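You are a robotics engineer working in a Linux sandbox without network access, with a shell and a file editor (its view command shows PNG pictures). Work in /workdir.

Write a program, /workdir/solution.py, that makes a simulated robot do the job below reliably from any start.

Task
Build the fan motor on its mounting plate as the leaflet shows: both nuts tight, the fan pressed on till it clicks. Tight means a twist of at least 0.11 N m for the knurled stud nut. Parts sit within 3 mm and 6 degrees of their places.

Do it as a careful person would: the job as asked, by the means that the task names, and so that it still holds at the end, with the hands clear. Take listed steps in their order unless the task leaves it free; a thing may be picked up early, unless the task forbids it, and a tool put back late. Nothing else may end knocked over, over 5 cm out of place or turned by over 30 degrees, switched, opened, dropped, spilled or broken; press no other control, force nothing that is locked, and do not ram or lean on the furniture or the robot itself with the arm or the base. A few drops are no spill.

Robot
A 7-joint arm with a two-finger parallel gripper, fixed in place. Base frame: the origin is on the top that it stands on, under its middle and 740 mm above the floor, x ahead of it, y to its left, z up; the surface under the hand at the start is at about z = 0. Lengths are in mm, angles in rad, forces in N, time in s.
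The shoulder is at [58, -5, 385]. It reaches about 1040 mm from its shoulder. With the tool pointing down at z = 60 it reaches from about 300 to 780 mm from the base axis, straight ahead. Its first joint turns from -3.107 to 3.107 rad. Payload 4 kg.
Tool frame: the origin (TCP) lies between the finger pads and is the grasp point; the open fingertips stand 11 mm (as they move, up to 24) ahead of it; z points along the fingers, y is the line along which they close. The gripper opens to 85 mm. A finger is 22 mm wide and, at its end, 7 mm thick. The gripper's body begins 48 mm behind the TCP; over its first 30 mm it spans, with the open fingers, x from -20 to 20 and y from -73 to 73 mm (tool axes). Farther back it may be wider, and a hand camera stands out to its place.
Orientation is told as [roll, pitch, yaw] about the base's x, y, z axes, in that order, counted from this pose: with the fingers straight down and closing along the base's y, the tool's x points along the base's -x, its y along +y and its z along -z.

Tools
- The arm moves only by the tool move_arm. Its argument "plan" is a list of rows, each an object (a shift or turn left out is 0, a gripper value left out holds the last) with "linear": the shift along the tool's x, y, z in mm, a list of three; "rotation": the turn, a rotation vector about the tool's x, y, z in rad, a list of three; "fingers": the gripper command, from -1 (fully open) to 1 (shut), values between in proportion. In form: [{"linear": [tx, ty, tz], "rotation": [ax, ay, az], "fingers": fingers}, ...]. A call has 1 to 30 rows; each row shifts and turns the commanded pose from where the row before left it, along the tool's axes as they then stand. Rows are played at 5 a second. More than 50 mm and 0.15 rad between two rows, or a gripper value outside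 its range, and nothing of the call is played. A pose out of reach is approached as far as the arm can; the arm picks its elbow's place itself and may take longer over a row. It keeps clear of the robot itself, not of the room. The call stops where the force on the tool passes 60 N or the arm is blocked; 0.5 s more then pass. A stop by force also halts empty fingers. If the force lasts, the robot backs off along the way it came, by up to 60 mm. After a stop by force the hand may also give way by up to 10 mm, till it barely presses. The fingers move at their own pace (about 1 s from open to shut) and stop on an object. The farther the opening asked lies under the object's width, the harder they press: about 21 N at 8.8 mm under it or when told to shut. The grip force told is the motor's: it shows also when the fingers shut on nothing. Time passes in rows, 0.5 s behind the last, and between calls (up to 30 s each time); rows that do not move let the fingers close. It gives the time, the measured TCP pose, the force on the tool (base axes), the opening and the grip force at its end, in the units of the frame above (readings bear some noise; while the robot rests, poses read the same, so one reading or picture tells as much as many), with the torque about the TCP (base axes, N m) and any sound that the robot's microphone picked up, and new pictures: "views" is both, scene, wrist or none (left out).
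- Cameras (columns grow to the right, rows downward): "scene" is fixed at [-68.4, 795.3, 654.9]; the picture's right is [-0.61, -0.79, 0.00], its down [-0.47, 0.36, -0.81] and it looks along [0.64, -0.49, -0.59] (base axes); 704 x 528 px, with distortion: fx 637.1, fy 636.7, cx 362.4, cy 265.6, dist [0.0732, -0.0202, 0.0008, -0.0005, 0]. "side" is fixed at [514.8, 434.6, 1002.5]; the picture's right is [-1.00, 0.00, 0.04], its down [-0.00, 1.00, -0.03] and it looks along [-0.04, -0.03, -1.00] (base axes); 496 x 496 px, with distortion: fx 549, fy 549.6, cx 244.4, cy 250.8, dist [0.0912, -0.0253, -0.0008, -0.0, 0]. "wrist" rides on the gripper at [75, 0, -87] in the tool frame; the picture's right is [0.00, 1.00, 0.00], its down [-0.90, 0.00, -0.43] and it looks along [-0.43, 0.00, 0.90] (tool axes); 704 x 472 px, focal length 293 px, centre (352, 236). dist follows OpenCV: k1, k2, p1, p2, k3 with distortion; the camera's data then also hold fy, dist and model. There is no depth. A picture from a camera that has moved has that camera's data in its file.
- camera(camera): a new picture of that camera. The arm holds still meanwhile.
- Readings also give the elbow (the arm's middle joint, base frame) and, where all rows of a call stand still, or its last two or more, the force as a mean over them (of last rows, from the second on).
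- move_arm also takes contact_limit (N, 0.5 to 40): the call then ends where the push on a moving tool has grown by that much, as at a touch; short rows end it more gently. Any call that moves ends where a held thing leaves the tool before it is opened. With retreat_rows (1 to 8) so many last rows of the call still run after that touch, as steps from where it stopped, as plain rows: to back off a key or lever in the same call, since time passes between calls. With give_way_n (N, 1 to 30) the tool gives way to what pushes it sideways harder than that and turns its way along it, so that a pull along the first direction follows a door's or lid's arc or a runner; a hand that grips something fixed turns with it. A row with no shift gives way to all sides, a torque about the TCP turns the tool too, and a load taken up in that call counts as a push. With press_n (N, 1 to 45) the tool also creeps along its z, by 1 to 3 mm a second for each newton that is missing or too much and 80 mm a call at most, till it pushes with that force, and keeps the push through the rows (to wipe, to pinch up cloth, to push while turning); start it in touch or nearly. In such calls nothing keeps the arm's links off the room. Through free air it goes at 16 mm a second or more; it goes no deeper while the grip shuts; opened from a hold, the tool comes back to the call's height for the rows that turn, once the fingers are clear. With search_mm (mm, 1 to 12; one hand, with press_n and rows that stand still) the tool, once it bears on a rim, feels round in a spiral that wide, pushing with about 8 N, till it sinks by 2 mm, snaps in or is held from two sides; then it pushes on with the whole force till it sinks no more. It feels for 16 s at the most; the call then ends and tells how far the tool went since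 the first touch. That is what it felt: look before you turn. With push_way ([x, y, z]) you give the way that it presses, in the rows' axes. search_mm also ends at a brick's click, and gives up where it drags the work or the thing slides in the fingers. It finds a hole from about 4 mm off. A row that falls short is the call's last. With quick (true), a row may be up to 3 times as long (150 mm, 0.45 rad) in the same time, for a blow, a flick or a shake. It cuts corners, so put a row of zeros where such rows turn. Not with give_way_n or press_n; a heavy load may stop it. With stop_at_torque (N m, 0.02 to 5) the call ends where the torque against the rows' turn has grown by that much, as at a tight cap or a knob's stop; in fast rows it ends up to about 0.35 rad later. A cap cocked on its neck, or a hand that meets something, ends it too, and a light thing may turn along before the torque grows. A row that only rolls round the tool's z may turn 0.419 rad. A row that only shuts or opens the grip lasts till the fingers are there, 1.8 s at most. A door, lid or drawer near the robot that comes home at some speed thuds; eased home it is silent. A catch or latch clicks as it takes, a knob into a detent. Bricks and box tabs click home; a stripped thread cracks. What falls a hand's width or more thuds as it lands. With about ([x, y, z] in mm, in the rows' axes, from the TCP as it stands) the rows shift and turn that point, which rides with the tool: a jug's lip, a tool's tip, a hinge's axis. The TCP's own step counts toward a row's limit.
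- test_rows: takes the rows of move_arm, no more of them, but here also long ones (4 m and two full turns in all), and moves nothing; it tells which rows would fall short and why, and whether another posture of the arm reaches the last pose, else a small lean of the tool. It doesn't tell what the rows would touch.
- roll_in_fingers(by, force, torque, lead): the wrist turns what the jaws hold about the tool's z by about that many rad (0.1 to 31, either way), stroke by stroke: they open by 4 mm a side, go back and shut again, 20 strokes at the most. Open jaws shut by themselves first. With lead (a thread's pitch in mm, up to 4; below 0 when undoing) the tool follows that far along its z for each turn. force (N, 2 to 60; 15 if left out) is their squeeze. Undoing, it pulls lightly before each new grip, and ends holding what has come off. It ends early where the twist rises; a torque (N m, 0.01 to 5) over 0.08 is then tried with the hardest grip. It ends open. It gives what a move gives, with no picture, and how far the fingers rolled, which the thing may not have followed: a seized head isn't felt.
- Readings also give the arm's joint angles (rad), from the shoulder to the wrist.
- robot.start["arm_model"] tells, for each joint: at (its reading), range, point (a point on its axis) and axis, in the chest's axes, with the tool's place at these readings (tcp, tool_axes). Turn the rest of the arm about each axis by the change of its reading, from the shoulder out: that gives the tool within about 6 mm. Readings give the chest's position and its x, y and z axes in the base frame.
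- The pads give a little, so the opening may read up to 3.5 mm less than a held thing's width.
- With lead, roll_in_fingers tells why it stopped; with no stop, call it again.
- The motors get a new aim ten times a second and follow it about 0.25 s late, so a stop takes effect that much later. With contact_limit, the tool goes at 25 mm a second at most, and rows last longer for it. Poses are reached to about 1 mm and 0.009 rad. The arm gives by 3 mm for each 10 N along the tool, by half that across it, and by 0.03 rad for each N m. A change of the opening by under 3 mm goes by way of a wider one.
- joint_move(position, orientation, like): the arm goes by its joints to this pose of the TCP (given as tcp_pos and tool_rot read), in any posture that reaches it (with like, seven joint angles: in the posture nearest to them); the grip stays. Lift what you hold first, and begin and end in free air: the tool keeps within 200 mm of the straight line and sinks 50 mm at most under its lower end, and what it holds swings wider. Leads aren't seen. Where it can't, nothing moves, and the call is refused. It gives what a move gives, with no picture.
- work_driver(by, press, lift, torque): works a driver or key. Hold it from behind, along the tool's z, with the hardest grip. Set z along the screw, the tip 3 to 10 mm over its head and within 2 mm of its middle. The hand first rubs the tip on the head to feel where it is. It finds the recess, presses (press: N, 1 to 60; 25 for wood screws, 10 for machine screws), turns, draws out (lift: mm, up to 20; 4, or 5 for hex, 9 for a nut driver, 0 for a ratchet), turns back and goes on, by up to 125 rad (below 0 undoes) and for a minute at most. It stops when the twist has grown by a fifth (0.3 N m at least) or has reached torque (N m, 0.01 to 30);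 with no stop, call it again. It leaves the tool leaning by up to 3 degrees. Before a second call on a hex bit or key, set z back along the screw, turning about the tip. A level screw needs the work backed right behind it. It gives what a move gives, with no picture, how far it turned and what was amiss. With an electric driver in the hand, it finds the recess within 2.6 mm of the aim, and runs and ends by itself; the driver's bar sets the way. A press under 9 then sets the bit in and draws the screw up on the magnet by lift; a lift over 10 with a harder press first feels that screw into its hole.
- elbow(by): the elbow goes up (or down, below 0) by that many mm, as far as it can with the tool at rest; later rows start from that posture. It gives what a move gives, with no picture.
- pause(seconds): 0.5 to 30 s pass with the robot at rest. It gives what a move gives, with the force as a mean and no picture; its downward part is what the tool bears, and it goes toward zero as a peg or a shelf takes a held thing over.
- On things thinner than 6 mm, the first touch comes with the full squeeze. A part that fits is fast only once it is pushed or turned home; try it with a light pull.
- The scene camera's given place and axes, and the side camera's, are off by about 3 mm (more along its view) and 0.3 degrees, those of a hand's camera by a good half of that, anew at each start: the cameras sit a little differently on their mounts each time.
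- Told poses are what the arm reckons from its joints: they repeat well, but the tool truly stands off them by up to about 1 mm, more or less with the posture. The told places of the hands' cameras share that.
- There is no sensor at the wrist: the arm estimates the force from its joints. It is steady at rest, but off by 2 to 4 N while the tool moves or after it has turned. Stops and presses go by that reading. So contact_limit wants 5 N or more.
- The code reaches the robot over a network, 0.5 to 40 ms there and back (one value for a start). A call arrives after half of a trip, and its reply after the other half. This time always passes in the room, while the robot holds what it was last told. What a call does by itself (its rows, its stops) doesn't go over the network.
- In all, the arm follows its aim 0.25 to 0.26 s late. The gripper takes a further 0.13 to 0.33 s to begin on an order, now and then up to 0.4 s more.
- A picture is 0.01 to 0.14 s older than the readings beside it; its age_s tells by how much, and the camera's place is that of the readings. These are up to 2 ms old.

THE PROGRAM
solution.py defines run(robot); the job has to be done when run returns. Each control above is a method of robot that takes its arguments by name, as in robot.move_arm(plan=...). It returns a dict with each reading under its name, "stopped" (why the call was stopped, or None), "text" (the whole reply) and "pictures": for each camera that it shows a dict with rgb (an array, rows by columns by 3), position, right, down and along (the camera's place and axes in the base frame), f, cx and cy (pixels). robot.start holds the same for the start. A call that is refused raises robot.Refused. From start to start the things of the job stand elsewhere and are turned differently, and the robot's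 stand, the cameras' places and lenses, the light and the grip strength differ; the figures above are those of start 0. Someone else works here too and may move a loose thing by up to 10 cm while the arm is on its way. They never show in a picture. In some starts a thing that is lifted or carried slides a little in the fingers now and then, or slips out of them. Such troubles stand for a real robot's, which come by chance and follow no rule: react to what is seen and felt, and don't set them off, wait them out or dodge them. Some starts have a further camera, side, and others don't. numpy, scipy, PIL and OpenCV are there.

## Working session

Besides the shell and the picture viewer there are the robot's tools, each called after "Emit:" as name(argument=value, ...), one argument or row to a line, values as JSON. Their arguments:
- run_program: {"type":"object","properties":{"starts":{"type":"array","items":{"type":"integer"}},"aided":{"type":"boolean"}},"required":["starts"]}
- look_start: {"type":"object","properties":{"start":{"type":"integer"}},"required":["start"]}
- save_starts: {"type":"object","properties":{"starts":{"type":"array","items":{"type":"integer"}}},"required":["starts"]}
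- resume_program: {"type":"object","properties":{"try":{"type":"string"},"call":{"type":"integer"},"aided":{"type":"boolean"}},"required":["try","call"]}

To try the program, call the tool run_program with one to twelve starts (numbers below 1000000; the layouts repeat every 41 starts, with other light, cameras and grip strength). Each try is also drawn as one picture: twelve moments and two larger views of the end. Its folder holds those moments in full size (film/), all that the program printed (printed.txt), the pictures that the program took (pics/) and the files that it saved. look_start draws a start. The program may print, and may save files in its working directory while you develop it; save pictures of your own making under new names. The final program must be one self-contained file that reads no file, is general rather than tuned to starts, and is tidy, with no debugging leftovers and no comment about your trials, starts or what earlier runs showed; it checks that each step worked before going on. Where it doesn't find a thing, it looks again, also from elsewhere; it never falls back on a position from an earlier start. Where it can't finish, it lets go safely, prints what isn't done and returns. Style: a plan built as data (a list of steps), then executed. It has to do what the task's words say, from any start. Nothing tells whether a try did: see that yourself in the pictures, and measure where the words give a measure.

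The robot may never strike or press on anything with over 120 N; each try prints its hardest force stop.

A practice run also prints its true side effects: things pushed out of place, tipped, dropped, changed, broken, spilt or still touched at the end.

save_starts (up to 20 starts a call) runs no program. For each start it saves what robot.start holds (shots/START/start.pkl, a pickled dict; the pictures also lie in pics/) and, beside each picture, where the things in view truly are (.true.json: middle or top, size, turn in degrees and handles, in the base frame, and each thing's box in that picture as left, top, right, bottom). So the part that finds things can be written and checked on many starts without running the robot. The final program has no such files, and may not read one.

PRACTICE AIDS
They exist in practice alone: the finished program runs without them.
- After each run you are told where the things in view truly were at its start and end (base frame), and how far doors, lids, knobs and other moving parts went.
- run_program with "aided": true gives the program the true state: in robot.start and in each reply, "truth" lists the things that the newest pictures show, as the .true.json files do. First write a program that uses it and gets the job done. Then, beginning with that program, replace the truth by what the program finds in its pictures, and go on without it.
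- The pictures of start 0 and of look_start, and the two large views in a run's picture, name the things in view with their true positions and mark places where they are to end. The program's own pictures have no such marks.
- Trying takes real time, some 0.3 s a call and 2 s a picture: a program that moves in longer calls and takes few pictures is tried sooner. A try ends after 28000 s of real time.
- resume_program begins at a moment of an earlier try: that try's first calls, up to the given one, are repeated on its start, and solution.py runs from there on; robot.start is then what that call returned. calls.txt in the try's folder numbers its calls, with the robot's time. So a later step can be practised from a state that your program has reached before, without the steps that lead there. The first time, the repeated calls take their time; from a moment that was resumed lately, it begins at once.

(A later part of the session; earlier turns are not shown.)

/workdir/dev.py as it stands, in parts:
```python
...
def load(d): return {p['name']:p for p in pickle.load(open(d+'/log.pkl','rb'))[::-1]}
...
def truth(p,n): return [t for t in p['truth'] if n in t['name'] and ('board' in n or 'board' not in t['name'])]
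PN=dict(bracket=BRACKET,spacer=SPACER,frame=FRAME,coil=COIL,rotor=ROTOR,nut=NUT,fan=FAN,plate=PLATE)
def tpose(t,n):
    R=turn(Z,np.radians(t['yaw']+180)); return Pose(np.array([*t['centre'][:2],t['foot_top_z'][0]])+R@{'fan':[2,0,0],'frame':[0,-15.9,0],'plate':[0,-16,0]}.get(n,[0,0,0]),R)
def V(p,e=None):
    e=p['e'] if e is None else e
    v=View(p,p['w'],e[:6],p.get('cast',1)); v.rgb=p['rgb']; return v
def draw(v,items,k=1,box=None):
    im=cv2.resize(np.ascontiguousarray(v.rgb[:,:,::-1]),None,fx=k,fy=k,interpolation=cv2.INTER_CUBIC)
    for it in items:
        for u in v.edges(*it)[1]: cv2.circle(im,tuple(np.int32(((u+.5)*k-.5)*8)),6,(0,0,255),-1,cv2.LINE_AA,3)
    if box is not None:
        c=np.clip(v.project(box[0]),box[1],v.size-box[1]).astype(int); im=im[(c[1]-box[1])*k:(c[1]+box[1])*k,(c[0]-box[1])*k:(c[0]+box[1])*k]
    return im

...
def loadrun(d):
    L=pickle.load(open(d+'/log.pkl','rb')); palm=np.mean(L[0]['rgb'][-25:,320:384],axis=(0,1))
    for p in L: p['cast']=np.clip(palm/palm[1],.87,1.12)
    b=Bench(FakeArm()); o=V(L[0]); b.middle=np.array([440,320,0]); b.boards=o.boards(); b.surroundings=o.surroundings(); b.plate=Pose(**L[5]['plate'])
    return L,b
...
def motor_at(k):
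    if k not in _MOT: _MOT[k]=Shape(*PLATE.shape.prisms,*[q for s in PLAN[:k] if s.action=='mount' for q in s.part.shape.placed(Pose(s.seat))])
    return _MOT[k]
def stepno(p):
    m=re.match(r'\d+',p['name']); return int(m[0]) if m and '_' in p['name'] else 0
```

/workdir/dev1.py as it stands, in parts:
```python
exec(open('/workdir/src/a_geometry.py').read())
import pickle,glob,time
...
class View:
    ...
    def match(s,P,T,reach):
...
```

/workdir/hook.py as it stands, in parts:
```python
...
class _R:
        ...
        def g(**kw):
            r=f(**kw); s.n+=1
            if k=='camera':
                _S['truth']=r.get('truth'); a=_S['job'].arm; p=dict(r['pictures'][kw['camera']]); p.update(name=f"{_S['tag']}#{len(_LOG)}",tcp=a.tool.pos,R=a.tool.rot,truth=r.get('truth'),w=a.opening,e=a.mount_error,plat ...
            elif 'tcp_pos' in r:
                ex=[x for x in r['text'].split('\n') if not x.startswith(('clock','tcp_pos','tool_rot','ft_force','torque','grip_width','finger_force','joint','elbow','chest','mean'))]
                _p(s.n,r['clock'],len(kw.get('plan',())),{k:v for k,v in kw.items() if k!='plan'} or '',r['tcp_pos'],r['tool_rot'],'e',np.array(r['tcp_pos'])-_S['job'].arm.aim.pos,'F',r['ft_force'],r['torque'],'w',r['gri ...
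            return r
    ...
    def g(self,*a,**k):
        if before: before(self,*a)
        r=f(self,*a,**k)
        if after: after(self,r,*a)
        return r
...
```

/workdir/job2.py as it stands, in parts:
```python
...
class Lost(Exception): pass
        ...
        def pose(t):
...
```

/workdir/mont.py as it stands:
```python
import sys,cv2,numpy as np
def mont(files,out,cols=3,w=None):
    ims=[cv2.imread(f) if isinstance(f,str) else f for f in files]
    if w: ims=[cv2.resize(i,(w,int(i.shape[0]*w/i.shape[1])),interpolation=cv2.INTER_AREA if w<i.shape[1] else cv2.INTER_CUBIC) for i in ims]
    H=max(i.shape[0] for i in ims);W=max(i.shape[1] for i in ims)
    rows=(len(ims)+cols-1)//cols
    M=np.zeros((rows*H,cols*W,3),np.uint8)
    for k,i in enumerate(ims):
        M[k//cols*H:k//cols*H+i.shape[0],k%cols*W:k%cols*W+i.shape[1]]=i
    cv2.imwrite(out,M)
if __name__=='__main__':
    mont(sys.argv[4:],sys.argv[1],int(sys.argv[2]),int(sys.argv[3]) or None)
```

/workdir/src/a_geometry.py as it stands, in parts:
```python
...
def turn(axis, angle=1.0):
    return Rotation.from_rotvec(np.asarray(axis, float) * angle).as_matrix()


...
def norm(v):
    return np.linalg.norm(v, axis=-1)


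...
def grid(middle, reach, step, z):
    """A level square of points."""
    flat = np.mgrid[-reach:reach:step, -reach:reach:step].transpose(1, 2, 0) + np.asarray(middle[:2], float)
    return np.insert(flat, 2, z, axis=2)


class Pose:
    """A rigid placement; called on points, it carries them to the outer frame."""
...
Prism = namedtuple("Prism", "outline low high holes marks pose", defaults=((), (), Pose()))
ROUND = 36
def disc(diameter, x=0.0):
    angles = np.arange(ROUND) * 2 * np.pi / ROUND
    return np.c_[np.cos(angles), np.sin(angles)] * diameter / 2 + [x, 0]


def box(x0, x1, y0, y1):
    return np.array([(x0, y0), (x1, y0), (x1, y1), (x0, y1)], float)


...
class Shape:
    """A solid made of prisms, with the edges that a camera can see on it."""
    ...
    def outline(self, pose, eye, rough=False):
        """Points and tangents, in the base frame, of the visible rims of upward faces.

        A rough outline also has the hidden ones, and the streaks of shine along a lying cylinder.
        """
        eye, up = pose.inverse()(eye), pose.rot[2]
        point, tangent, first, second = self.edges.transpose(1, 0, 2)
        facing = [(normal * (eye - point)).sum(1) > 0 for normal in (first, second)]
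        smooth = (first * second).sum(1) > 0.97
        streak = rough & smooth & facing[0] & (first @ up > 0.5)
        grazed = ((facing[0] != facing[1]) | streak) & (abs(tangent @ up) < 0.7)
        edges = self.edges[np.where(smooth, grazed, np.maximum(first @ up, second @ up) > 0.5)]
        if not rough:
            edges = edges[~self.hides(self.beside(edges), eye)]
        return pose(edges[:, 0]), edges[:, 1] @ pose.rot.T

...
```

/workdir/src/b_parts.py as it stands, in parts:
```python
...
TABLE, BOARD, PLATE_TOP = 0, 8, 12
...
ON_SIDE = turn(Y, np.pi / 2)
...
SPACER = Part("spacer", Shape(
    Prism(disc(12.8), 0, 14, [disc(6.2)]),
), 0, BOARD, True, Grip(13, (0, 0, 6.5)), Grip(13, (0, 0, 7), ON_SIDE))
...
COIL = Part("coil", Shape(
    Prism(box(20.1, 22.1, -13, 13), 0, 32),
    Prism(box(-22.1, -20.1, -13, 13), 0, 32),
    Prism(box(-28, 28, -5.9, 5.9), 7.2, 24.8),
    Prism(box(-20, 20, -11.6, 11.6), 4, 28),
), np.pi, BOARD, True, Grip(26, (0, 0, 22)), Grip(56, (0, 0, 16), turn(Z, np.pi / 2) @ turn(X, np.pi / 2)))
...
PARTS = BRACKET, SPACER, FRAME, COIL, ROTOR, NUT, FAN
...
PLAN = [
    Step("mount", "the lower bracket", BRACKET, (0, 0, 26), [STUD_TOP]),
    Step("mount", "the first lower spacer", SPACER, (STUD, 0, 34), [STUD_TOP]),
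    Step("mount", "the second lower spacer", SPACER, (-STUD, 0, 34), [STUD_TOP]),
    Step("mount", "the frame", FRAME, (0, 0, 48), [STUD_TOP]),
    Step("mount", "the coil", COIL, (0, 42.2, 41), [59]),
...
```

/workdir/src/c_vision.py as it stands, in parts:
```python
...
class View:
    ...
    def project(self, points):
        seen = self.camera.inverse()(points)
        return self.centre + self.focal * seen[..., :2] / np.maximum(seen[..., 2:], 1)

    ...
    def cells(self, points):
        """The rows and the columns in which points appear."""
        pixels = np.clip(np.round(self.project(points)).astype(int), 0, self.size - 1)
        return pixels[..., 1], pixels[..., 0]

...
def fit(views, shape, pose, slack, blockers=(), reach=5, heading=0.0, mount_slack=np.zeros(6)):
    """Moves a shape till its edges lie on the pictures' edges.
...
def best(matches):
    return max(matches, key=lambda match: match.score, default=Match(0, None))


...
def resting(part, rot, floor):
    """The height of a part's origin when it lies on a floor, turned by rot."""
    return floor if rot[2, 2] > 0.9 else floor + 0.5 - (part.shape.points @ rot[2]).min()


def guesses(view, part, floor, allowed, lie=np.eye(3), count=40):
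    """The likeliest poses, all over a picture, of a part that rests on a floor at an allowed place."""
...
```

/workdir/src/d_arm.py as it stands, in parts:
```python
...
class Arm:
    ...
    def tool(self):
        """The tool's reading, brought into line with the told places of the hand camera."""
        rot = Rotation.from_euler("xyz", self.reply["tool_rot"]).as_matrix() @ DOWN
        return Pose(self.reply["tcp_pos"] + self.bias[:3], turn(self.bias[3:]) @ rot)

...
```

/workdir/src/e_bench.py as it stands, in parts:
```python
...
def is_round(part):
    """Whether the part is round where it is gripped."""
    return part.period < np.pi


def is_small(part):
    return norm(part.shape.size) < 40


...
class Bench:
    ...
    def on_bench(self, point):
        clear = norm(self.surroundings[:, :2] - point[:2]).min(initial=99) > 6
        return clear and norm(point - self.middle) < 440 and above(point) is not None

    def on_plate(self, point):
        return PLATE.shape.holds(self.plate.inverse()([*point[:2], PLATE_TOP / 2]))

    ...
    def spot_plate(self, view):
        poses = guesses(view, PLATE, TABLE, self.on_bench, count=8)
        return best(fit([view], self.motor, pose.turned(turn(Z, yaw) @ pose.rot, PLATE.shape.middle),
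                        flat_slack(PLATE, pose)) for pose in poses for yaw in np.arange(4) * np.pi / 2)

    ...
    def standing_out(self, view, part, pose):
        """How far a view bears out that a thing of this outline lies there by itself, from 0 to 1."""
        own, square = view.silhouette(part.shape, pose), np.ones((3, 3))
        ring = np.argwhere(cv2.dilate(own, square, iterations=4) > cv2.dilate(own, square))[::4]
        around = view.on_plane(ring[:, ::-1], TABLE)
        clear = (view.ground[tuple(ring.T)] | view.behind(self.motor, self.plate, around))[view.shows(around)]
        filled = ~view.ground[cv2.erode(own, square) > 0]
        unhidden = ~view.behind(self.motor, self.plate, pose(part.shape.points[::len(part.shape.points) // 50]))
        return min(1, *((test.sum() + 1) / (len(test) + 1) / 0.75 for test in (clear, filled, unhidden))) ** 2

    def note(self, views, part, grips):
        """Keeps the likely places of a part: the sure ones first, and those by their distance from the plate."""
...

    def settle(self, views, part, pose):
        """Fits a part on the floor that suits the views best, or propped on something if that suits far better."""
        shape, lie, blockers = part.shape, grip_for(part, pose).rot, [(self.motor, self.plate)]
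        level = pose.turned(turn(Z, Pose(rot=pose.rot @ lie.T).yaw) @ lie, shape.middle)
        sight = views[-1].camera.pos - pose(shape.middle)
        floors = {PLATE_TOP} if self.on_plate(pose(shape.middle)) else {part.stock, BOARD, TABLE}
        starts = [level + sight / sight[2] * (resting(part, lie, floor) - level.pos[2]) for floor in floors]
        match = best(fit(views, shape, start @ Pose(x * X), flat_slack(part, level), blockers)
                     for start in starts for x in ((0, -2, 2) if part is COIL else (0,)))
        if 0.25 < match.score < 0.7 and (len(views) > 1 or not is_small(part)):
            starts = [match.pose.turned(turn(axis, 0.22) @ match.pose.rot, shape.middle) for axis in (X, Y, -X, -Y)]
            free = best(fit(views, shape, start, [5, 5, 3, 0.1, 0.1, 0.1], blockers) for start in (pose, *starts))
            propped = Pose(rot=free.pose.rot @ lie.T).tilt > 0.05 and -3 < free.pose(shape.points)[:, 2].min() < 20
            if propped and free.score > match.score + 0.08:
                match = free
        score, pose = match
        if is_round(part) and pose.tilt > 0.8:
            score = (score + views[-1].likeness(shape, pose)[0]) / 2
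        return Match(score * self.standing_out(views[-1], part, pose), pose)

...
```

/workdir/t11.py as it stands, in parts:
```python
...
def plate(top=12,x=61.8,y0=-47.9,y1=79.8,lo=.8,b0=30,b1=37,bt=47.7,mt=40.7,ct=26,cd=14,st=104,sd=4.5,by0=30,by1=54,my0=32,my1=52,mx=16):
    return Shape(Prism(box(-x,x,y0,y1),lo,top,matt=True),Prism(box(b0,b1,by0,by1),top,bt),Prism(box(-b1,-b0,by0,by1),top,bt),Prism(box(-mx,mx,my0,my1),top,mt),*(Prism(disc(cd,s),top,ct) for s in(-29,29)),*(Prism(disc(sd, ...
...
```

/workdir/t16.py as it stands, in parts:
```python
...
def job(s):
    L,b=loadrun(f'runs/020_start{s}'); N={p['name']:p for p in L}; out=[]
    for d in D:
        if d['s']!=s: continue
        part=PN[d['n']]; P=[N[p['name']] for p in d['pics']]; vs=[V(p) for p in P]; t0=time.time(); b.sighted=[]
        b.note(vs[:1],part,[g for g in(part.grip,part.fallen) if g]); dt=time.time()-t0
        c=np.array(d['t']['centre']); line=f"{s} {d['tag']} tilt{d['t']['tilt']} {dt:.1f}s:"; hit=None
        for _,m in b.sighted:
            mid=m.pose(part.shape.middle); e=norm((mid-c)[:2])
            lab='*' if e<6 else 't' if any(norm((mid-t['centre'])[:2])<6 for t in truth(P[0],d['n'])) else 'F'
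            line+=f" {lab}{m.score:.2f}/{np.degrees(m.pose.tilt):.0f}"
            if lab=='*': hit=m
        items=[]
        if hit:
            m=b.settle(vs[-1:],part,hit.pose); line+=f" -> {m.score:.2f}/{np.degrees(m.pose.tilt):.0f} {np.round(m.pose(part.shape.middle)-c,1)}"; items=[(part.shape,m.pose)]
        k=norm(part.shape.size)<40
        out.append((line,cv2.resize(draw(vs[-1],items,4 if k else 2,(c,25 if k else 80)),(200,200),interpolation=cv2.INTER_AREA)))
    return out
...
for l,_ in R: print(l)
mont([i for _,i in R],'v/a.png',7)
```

View /workdir/v/a.png

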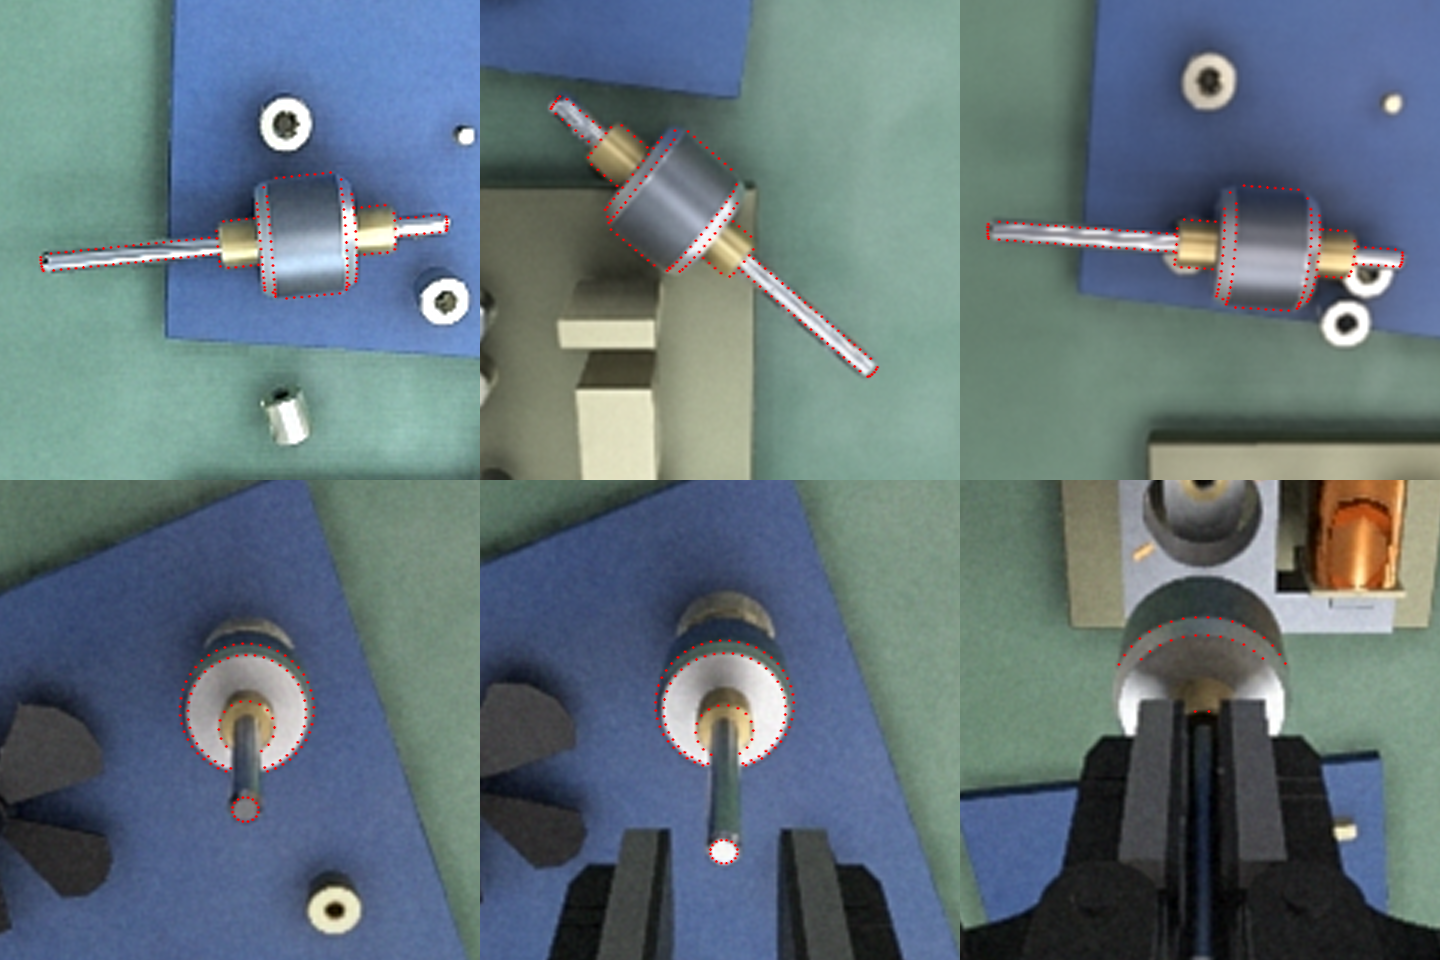

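```bash
cd /workdir; python3 - <<'E'
s=open('t16.py').read()
s=s.replace("out.append((line,cv2.resize(draw(vs[-1],items,4 if k else 2,(c,25 if k else 80)),(200,200),interpolation=cv2.INTER_AREA)))","im=draw(vs[0],[]); cv2.circle(im,tuple(np.int32(vs[0].project(c))),50,(0,0,255)); out.append((line,None if hit else im))").replace("mont([i for _,i in R],'v/a.png',7)","mont([i for _,i in R if i is not None],'v/a.png',3,500)")
open('t16.py','w').write(s)
E
python3 t16.py
```

```text
21 0spacer tilt180 3.0s: *0.73/0 t0.85/0 t0.83/0 t0.86/0 -> 0.85/0 [0.  0.2 0. ]
21 1spacer tilt90 3.2s: t0.73/0 *0.60/90 t0.72/0 t0.86/0 -> 0.64/90 [ 0.9  0.  -7.5]
21 2nut tilt0 2.5s: *0.79/0 F0.61/90 t0.78/0 F0.46/0 F0.45/90 -> 0.80/0 [-0.5  0.4  0. ]
21 3spacer tilt90 2.4s: t0.69/0 *0.66/90 t0.67/90 t0.91/0 -> 0.54/90 [-0.7  0.6 -0.5]
21 4rotor tilt82 9.0s:
21 6coil tilt90 5.3s:
21 7bracket tilt166 2.3s: *0.73/11 t0.81/0 -> 0.80/12 [-0.6  0.8  2.2]
21 9frame tilt0 4.5s: *0.79/0 -> 0.80/0 [0.7 1.7 0. ]
22 0spacer tilt180 3.3s: *0.91/0 t0.88/0 t0.97/0 t0.77/0 -> 0.90/0 [ 2.9  0.7 -8. ]
22 1spacer tilt90 2.6s: t0.88/0 t0.93/0 t0.96/0 *0.50/90 F0.45/0 F0.44/90 -> 0.65/90 [ 3.1  0.8 -7.5]
22 2nut tilt0 2.5s: *0.94/0 F0.47/90 -> 0.94/0 [0.6 0.1 0. ]
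22 3spacer tilt0 2.4s: *0.88/0 t0.95/0 t0.62/90 t0.88/0 -> 0.88/0 [0.1 0.2 0. ]
22 4rotor tilt95 10.2s: *0.50/95 -> 0.43/90 [-2.4 -0.5  6.5]
22 5nut tilt0 2.4s: t0.89/0 *0.95/0 F0.52/0 F0.51/90 F0.47/0 -> 0.96/0 [1.  0.3 0. ]
22 6coil tilt59 4.5s: *0.82/114 -> 0.81/109 [0.5 0.2 0.5]
22 7bracket tilt15 2.0s: *0.80/0 t0.86/0 -> 0.76/0 [-1.6  0.5  6. ]
22 8fan tilt9 2.2s: *0.85/9 -> 0.85/9 [ 2.2 -1.8 -0.9]
22 9frame tilt0 5.4s: *0.94/0 -> 0.93/0 [1.4 0.5 0. ]
23 0spacer tilt0 2.1s: *0.92/0 t0.89/0 t0.97/0 t0.85/0 F0.44/0 F0.43/0 -> 0.86/0 [ 1.1  0.  -8. ]
23 1spacer tilt90 1.8s: t0.97/0 t0.97/0 t0.89/0 *0.51/90 F0.45/0 -> 0.56/90 [-0.3 -1.2 -0.5]
23 2nut tilt90 1.7s: *0.76/90 t0.95/0 F0.48/0 F0.45/0 -> 0.79/90 [-0.8  0.5 -0.5]
23 3spacer tilt90 2.1s: F0.62/0 t0.94/0 *0.64/90 t0.92/0 t0.52/90 F0.44/0 -> 0.67/90 [-0.7  0.4 -0.5]
23 4rotor tilt90 8.1s: *0.55/90 F0.42/16 -> 0.60/90 [-0.7 -0.4  0.5]
23 6coil tilt0 4.3s: F0.47/90
23 7bracket tilt90 2.1s:
23 8fan tilt14 2.0s:
23 9frame tilt4 5.7s: *0.91/0 -> 0.87/0 [-0.6 -0.2 -3. ]
24 0spacer tilt30 2.2s: t0.84/0 t0.94/0 t0.84/0 *0.49/0 F0.46/0 -> 0.54/0 [ 4.4 -3.8 -2. ]
24 1spacer tilt0 2.0s: *0.86/0 t0.64/0 -> 0.82/0 [-0.7 -0.9  0. ]
24 2nut tilt90 1.7s: t0.96/0 *0.61/90 -> 0.65/90 [ 0.3 -1.3 -0.5]
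24 3spacer tilt0 1.7s: *0.84/0 t0.89/0 t0.65/0 F0.53/90 -> 0.52/0 [-0.2 -1.4  0. ]
24 4rotor tilt88 6.4s: *0.54/90 -> 0.58/90 [ 0.3 -1.1 -1.5]
24 7bracket tilt0 1.7s: *0.95/0 -> 0.94/0 [-0.2 -1.   0. ]
24 8fan tilt7 1.5s: *0.78/7 -> 0.80/7 [-4.1 -2.5 -0.3]
24 9frame tilt32 5.0s:
25 2nut tilt90 2.1s: *0.58/90 F0.48/0 -> 0.59/90 [-0.9 -1.1 -0.5]
25 3spacer tilt0 1.9s: *0.80/0 t0.89/0 t0.73/0 t0.75/0 F0.60/90 F0.49/90 -> 0.93/0 [ 1.4 -1.2 -8. ]
25 4rotor tilt86 8.3s: F0.43/90
25 6coil tilt0 4.1s: *0.75/0 -> 0.78/0 [-0.4 -1.4  0. ]
25 8fan tilt20 2.2s:
25 9frame tilt0 4.7s: *0.92/0 -> 0.90/0 [-0.6 -1.4  0. ]
```

View /workdir/v/a.png

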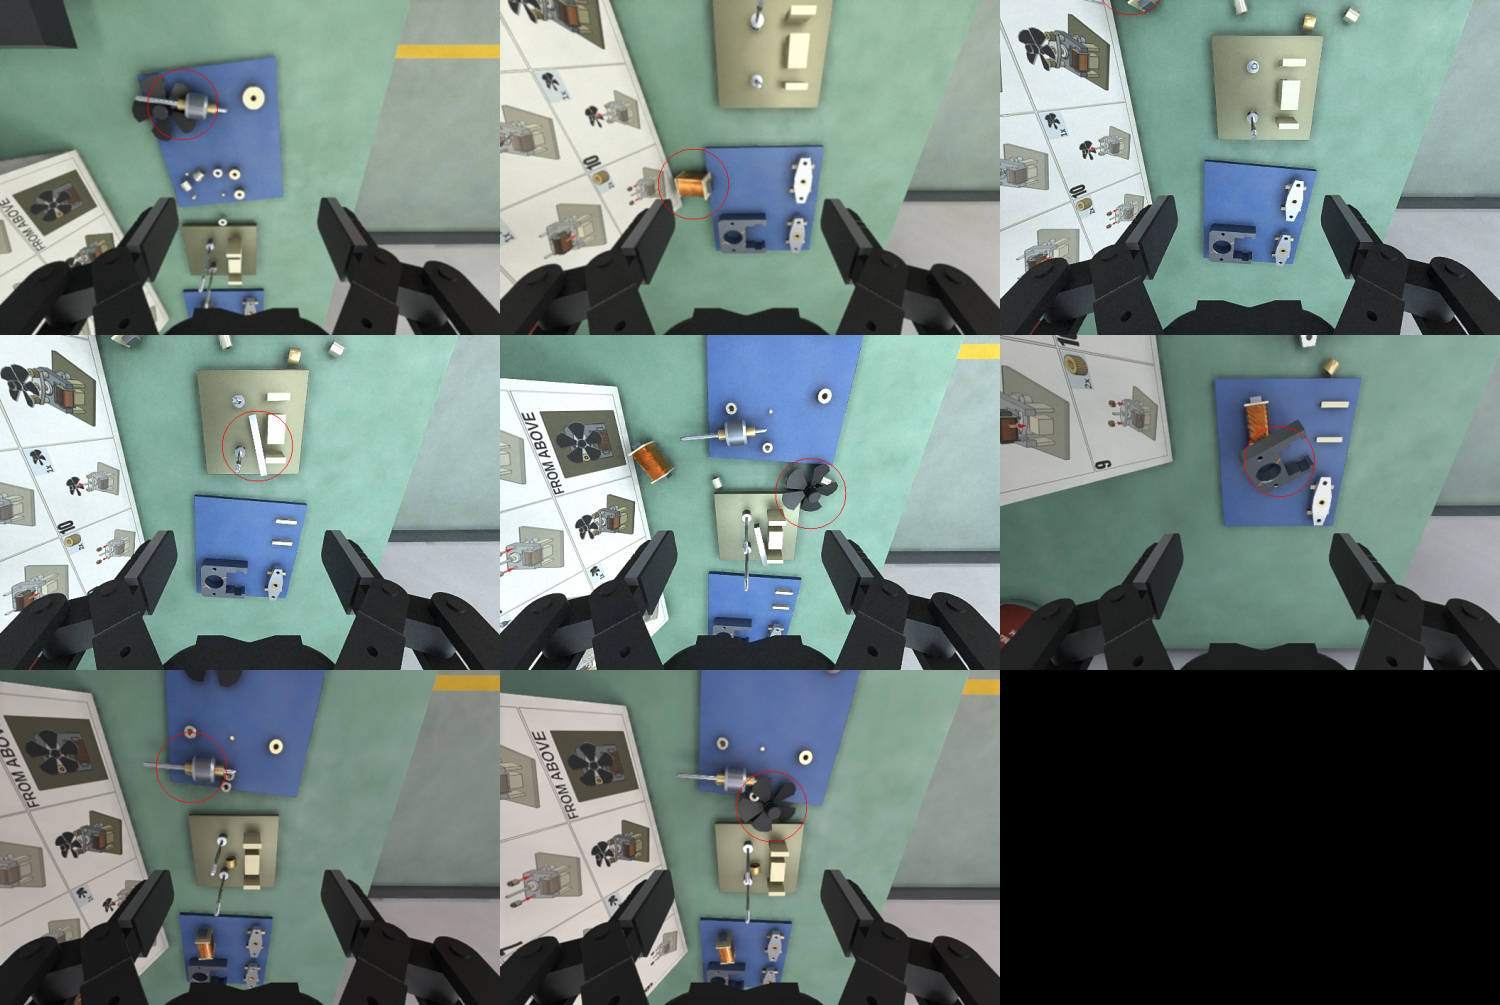

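```bash
cd /workdir; python3 - <<'E'
s=open('src/e_bench.py').read()
s=s.replace('''        return min(1, *((test.sum() + 1) / (len(test) + 1) / 0.75 for test in (clear, filled, unhidden))) ** 2
''','''        shares = [(test.sum() + 1) / (len(test) + 1) for test in (clear, filled, unhidden)]
        return min(1, *np.divide(shares, (0.78 if is_small(part) else 0.5, 0.72, 0.7))) ** 2
''').replace("if is_round(part) and pose.tilt > 0.8:","if is_small(part) and pose.tilt > 0.8:").replace("if 0.25 < match.score","if 0.15 < match.score").replace("[5, 5, 3, 0.1, 0.1, 0.1], blockers)","[5, 5, 5, 0.2, 0.2, 0.2], blockers)")
open('src/e_bench.py','w').write(s)
E
cat > t18.py <<'E'
exec(open('dev.py').read())
for d in pickle.load(open('drops.pkl','rb')):
    if (d['s'],d['n']) not in [(21,'rotor'),(21,'coil'),(25,'rotor'),(23,'fan'),(25,'fan'),(24,'frame')]: continue
    L,b=loadrun(f"runs/020_start{d['s']}"); N={p['name']:p for p in L}; part=PN[d['n']]; c=np.array(d['t']['centre'])
    for p in d['pics']:
      v=V(N[p['name']])
      G=guesses(v,part,BOARD,lambda p:True,(part.fallen or part.grip).rot)
      print(d['s'],d['n'],b.on_bench(c),[(i,round(b.standing_out(v,part,g),2),*[(round(float(m.score),2),round(np.degrees(m.pose.tilt))) for m in [b.settle([v],part,g)]]) for i,g in enumerate(G) if norm((g(part.shape.middle)-c)[:2])<12][:2])
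E
python3 t18.py
```

```text
21 rotor True [(23, np.float64(0.36), (0.59, 86))]
21 rotor True [(0, np.float64(0.51), (0.45, 85)), (4, np.float64(0.36), (0.42, 83))]
21 coil True [(0, 1, (0.54, 90)), (1, 1, (0.61, 100))]
21 coil True [(0, np.float64(0.97), (0.53, 85)), (2, 1, (0.32, 90))]
23 fan True [(2, 1, (0.28, 0)), (26, np.float64(0.9), (0.27, 0))]
23 fan True [(0, 1, (0.81, 14)), (28, np.float64(0.79), (0.23, 0))]
24 frame True [(2, 1, (0.31, 0)), (39, np.float64(0.94), (0.24, 0))]
24 frame True [(1, 1, (0.3, 0)), (38, np.float64(0.65), (0.15, 0))]
25 rotor True [(29, 1, (0.49, 90))]
25 rotor True [(10, 1, (0.55, 90))]
25 fan True [(12, 1, (0.27, 0)), (34, 1, (0.24, 0))]
25 fan True [(0, 1, (0.74, 20))]
```

```bash
cd /workdir; sed -i 's/0.78 if is_small(part) else 0.5,/0.78 if is_small(part) else 0.4,/' src/e_bench.py
cat > t19.py <<'E'
exec(open('dev.py').read())
from multiprocessing import Pool
def job(d):
    L,b=loadrun(d); vs=[V(p) for p in L[4:6]]; t0=time.time(); line=d[-2:]+' P%.2f'%b.spot_plate(V(L[0])).score
    for part in PARTS: b.note(vs,part,[part.grip])
    last=None
    for part,m in b.sighted:
        n=part.name.split()[-1]; mid=m.pose(part.shape.middle); t=min(truth(L[4],n)+truth(L[5],n),key=lambda t:norm(mid-t['centre'])); e=mid-t['centre']
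        line+=(' '+n[:2] if n!=last else '')+' '+('F' if norm(e[:2])>9 else 'z' if abs(e[2])>2 else '')+'%d'%(m.score*100)+('/%d'%np.degrees(m.pose.tilt) if m.pose.tilt>.01 else ''); last=n
    line+=' %.0fs'%(time.time()-t0)
    A=[]
    for p,q in zip(L[6:],L[7:]):
        if 'mount' in q['name'] and p['w']>80 and q['w']<70 and q['tcp'][2]<155 and norm(q['tcp'][:2]-b.plate.pos[:2])>80:
            k=stepno(q); part=PLAN[k].part; n=part.name.split()[-1]; b.motor=motor_at(k); T=truth(q,n)
            if not T: continue
            t=min(T,key=lambda t:norm(q['tcp']-t['centre']))
            if norm((q['tcp']-t['centre'])[:2])>30 or t['tilt']>5: continue
            m1=b.settle([V(p)],part,tpose(t,n)+[1,-1,0]); m2=b.settle([V(q),V(p)],part,m1.pose); e=m2.pose.pos-tpose(t,n).pos
            A.append(f"{n[:2]}{m1.score*100:.0f},{m2.score*100:.0f}"+(f"!{e}{np.degrees(m2.pose.tilt):.0f}" if abs(e[2])>.1 or norm(e)>2.5 else ''))
    return line+'\n     '+' '.join(A)
for l in Pool(2).map(job,sorted(sum((glob.glob(f'runs/{r}_*') for r in sys.argv[1:]),[])),1): print(l)
E
python3 t19.py 019 020
```

```text
15 P0.83 br 94 91 sp 88 z88 z94 91 F44 fr 90 co 86/16 F52/19 ro 86 F47/12 nu 86 93 F49 F49 F46 F45 fa 82 41s
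     br95,83 sp92,87![-1.5  -2.04  2.04]3
16 P0.81 br 91 91 sp 80 81 z90 94 F46 fr 91 co 74 F45/11 F45 F42 ro 90 nu 89 92 F52 F48 F47 F47 fa 79 41s
     br95,76 sp92,88 sp94,84 fr93,54 co73,70 ro88,80 sp88,88 sp93,79 br92,85
17 P0.80 br 87 85 sp 73 z89 93 88 fr 85 co 79/16 F53/16 F42/16 ro 82 F49/18 nu 80 82 F50 F49 F49 F46 fa 84 33s
     br88,69 sp87,77 sp90,76 fr89,77 fr89,74 co75,78 ro89,87 sp90,80 sp90,81 br87,56 nu91,70 nu90,79 fa83,71
18 P0.70 br 93 92 sp 81 85 z90 z96 F47 fr 91 co 86/16 F57/16 F46/13 ro z88 F42/13 nu 92 95 F52 F51 F46 F44 fa 82 38s
     br95,83 sp93,70 sp93,61 fr93,73 co73,67 ro89,87 sp93,79 sp94,75 br78,76 nu97,81 nu93,79 fa86,78
19 P0.83 br 88 87 sp z89 82 z90 z95 F45 fr 91 co 70 F47/11 F45 ro 86 nu 89 94 F50 F48 F47 F46 fa 80 41s
     br91,68 sp37,44![ 4.38 -0.19 -8.  ]0 sp88,75 fr93,78 co78,59 ro87,87 sp88,63 sp74,75 br89,71 nu99,94 nu96,70 fa83,74
20 P0.73 br 84 82 sp 76 79 96 83 fr 86 co 85/15 F44 ro 87 nu 83 85 F52 F50 F49 F48 fa 84 36s
     br86,77 sp92,81 sp91,87 fr92,67 co75,68 ro85,85 sp92,74 sp93,72 br83,71 nu93,75 nu92,76 fa81,70
21 P0.80 br 75/9 73 sp 73 69 77 80 fr 78 co 82/11 F47/13 ro 79 nu 70 74 F46 F44 F44 fa 75 38s
     
22 P0.86 br 90 85 sp 86 z85 z92 85 F49 fr 72 co 72 F43 ro 86 nu 86 91 F48 F48 F48 F48 fa 82 35s
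     
23 P0.75 br 81 87 sp z92 94 z95 92 F53 F44 F43 F42 fr 94 co F62/18 73 F50 F46/14 ro z84 nu 92 97 F53 F47 F46 F45 fa 84 38s
     
24 P0.84 br 78 84 sp 81 91 z93 87 fr 91 co 71 F42/10 ro 86 F42/12 nu 87 87 F54 F51 F48 F48 fa 83 40s
     
25 P0.83 br 85 86 sp 78 z85 91 88 fr 88 co 86/14 F48/18 F42/14 ro 80 F45/12 nu 80 84 F50 F50 F47 F46 fa 83 35s
     
```

```bash
cd /workdir; python3 - <<'E'
s=open('src/a_geometry.py').read()
s=s.replace("streak = rough & smooth & facing[0] & (first @ up > 0.5)","streak = rough & (tangent[:, 2] > 0.99) & facing[0] & (first @ up > 0.5)")
s=s.replace('''def box(''','''def rounded(length, width, radius):
    corner = disc(2 * radius) @ turn(Z, np.pi / ROUND)[:2, :2]
    return corner + np.sign(corner) * [length / 2 - radius, width / 2 - radius]


def box(''')
open('src/a_geometry.py','w').write(s)
s=open('src/e_bench.py').read()
s=s.replace('''        floors = {PLATE_TOP} if self.on_plate(pose(shape.middle)) else {part.stock, BOARD, TABLE}
        starts = [level + sight / sight[2] * (resting(part, lie, floor) - level.pos[2]) for floor in floors]
''','''        starts = [level + sight / sight[2] * (resting(part, lie, floor) - level.pos[2])
                  for floor in self.floors(views[-1], part, pose(shape.middle))]
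''')
s=s.replace('''    def settle(''','''    def floors(self, view, part, point):
        """The heights on which a part may rest here, by the colours round it."""
        if self.on_plate(point):
            return {PLATE_TOP}
        around = view.cells(grid(point, norm(part.shape.size) / 2 + 5, 2, point[2]))
        board, table = view.board[around].sum(), view.table[around].sum()
        return {*[part.stock, BOARD] * bool(5 * board >= table), *[TABLE] * bool(5 * table >= board)}

    def settle(''')
open('src/e_bench.py','w').write(s)
E
cat > t20.py <<'E'
exec(open('dev.py').read())
def coil(c0=20.1,c1=22.1,cw=13,k=28,kw=5.9,kh=8.8,wh=29,ww=23.2,r=8):
    return Shape(Prism(box(c0,c1,-cw,cw),0,32),Prism(box(-c1,-c0,-cw,cw),0,32),Prism(box(-k,k,-kw,kw),16-kh,16+kh),Prism(rounded(wh,ww,r),-20,20,pose=Pose(16*Z,ON_SIDE)))
A=[];B=[];C=[];E=[]
for d in pickle.load(open('drops.pkl','rb')):
    if d['n']=='coil' and d['t']['tilt']>5:
        v=V(d['pics'][-1]); c=np.array(d['t']['centre']); S=coil()
        m=best(fit([v],S,Pose(c-R@[0,0,16],R),[3,3,0,.05,.05,.1]) for R in (turn(Z,y)@turn(X,np.radians(d['t']['tilt'])) for y in np.arange(0,6.3,.1))); A.append((v,m.pose,[3,3,.3,0,0,.1]))
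for d in sorted(glob.glob('runs/019_*'))[1:]:
    L,b=loadrun(d); P=[p for p in L if stepno(p)==4]
    for p in P[-4:-2]: B.append((V(p),tpose(truth(p,'coil')[0],'coil'),[3,3,.5,0,0,.1]))
    p=max(L[4:6],key=lambda p:p['tcp'][0]); E.append((V(p),tpose(truth(p,'coil')[0],'coil'),[3,3,.5,0,0,.1]))
    p=P[-2]; v=V(p); C.append((v,v.tool@Pose(**p['held']),[.2,1,5,0,0,0.01]))
def ev(S): return np.array([np.mean([fit([v],S,p,s).score for v,p,s in G]) for G in (A,B,C,E)])
np.set_printoptions(precision=3); print(ev(COIL.shape))
k=dict(r=8,wh=29,ww=23.2,c0=20.1,c1=22.1,cw=13,k=28,kw=5.9,kh=8.8); cur=ev(coil(**k)); print(cur)
for st in(.8,.25):
  for n in k:
    for sg in(1,-1):
        imp=False
        while True:
            k2=dict(k); k2[n]=round(k[n]+sg*st,2)
            if k2['r']>k2['ww']/2-.1: break
            r=ev(coil(**k2))
            if r.sum()>cur.sum()+.003: k,cur,imp=k2,r,True
            else: break
        if imp: break
  print(k,cur)
S=coil(**k); ims=[draw(v,[(S,fit([v],S,p,s).pose)],3,(p([0,0,16]),60)) for v,p,s in A+B[:2]+C[:1]+E[:1]]
L,b=loadrun('runs/019_start19')
for p in [p for p in L if stepno(p)==1][:2]:
    t=min(truth(p,'spacer'),key=lambda t:norm(p['tcp']-t['centre'])); v=V(p); m=fit([v],SPACER.shape,tpose(t,'spacer'),[3,3,0,0,0,0]); print(m.score,b.standing_out(v,SPACER,m.pose),t); ims.append(draw(v,[(SPACER.shape,m.pose)],3,(m.pose.pos,60)))
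mont(ims,'v/a.png',4)
E
python3 t20.py; grep 1spacer runs/019_start19/sum.txt
```

```text
[0.576 0.794 0.789 0.723]
[0.584 0.792 0.666 0.773]
{'r': 4.8, 'wh': 28.2, 'ww': 23.2, 'c0': 20.1, 'c1': 22.1, 'cw': 13, 'k': 28, 'kw': 5.9, 'kh': 8.8} [0.641 0.796 0.738 0.775]
{'r': 4.05, 'wh': 27.95, 'ww': 23.45, 'c0': 20.1, 'c1': 22.1, 'cw': 13, 'k': 28, 'kw': 5.9, 'kh': 8.8} [0.638 0.794 0.8   0.756]
0.839890859068561 1 {'name': 'stud spacer', 'centre': [304.0, 291.0, 15.0], 'size': [13.0, 13.0, 14.0], 'yaw': -173.0, 'tilt': 0, 'foot_top_z': [8.0, 22.0]}
0.9241513356204657 1 {'name': 'stud spacer', 'centre': [304.0, 291.0, 15.0], 'size': [13.0, 13.0, 14.0], 'yaw': -173.0, 'tilt': 0, 'foot_top_z': [8.0, 22.0]}
87 1spacer A0.69(-0.7 0.4 0.0) H0.75(-0.5 -0.3 -0.1)s-0.4 P0.80(-1.0 -0.1 F1 105.3 P0.80(-0.7 0.1 S0.77 -2.1
```

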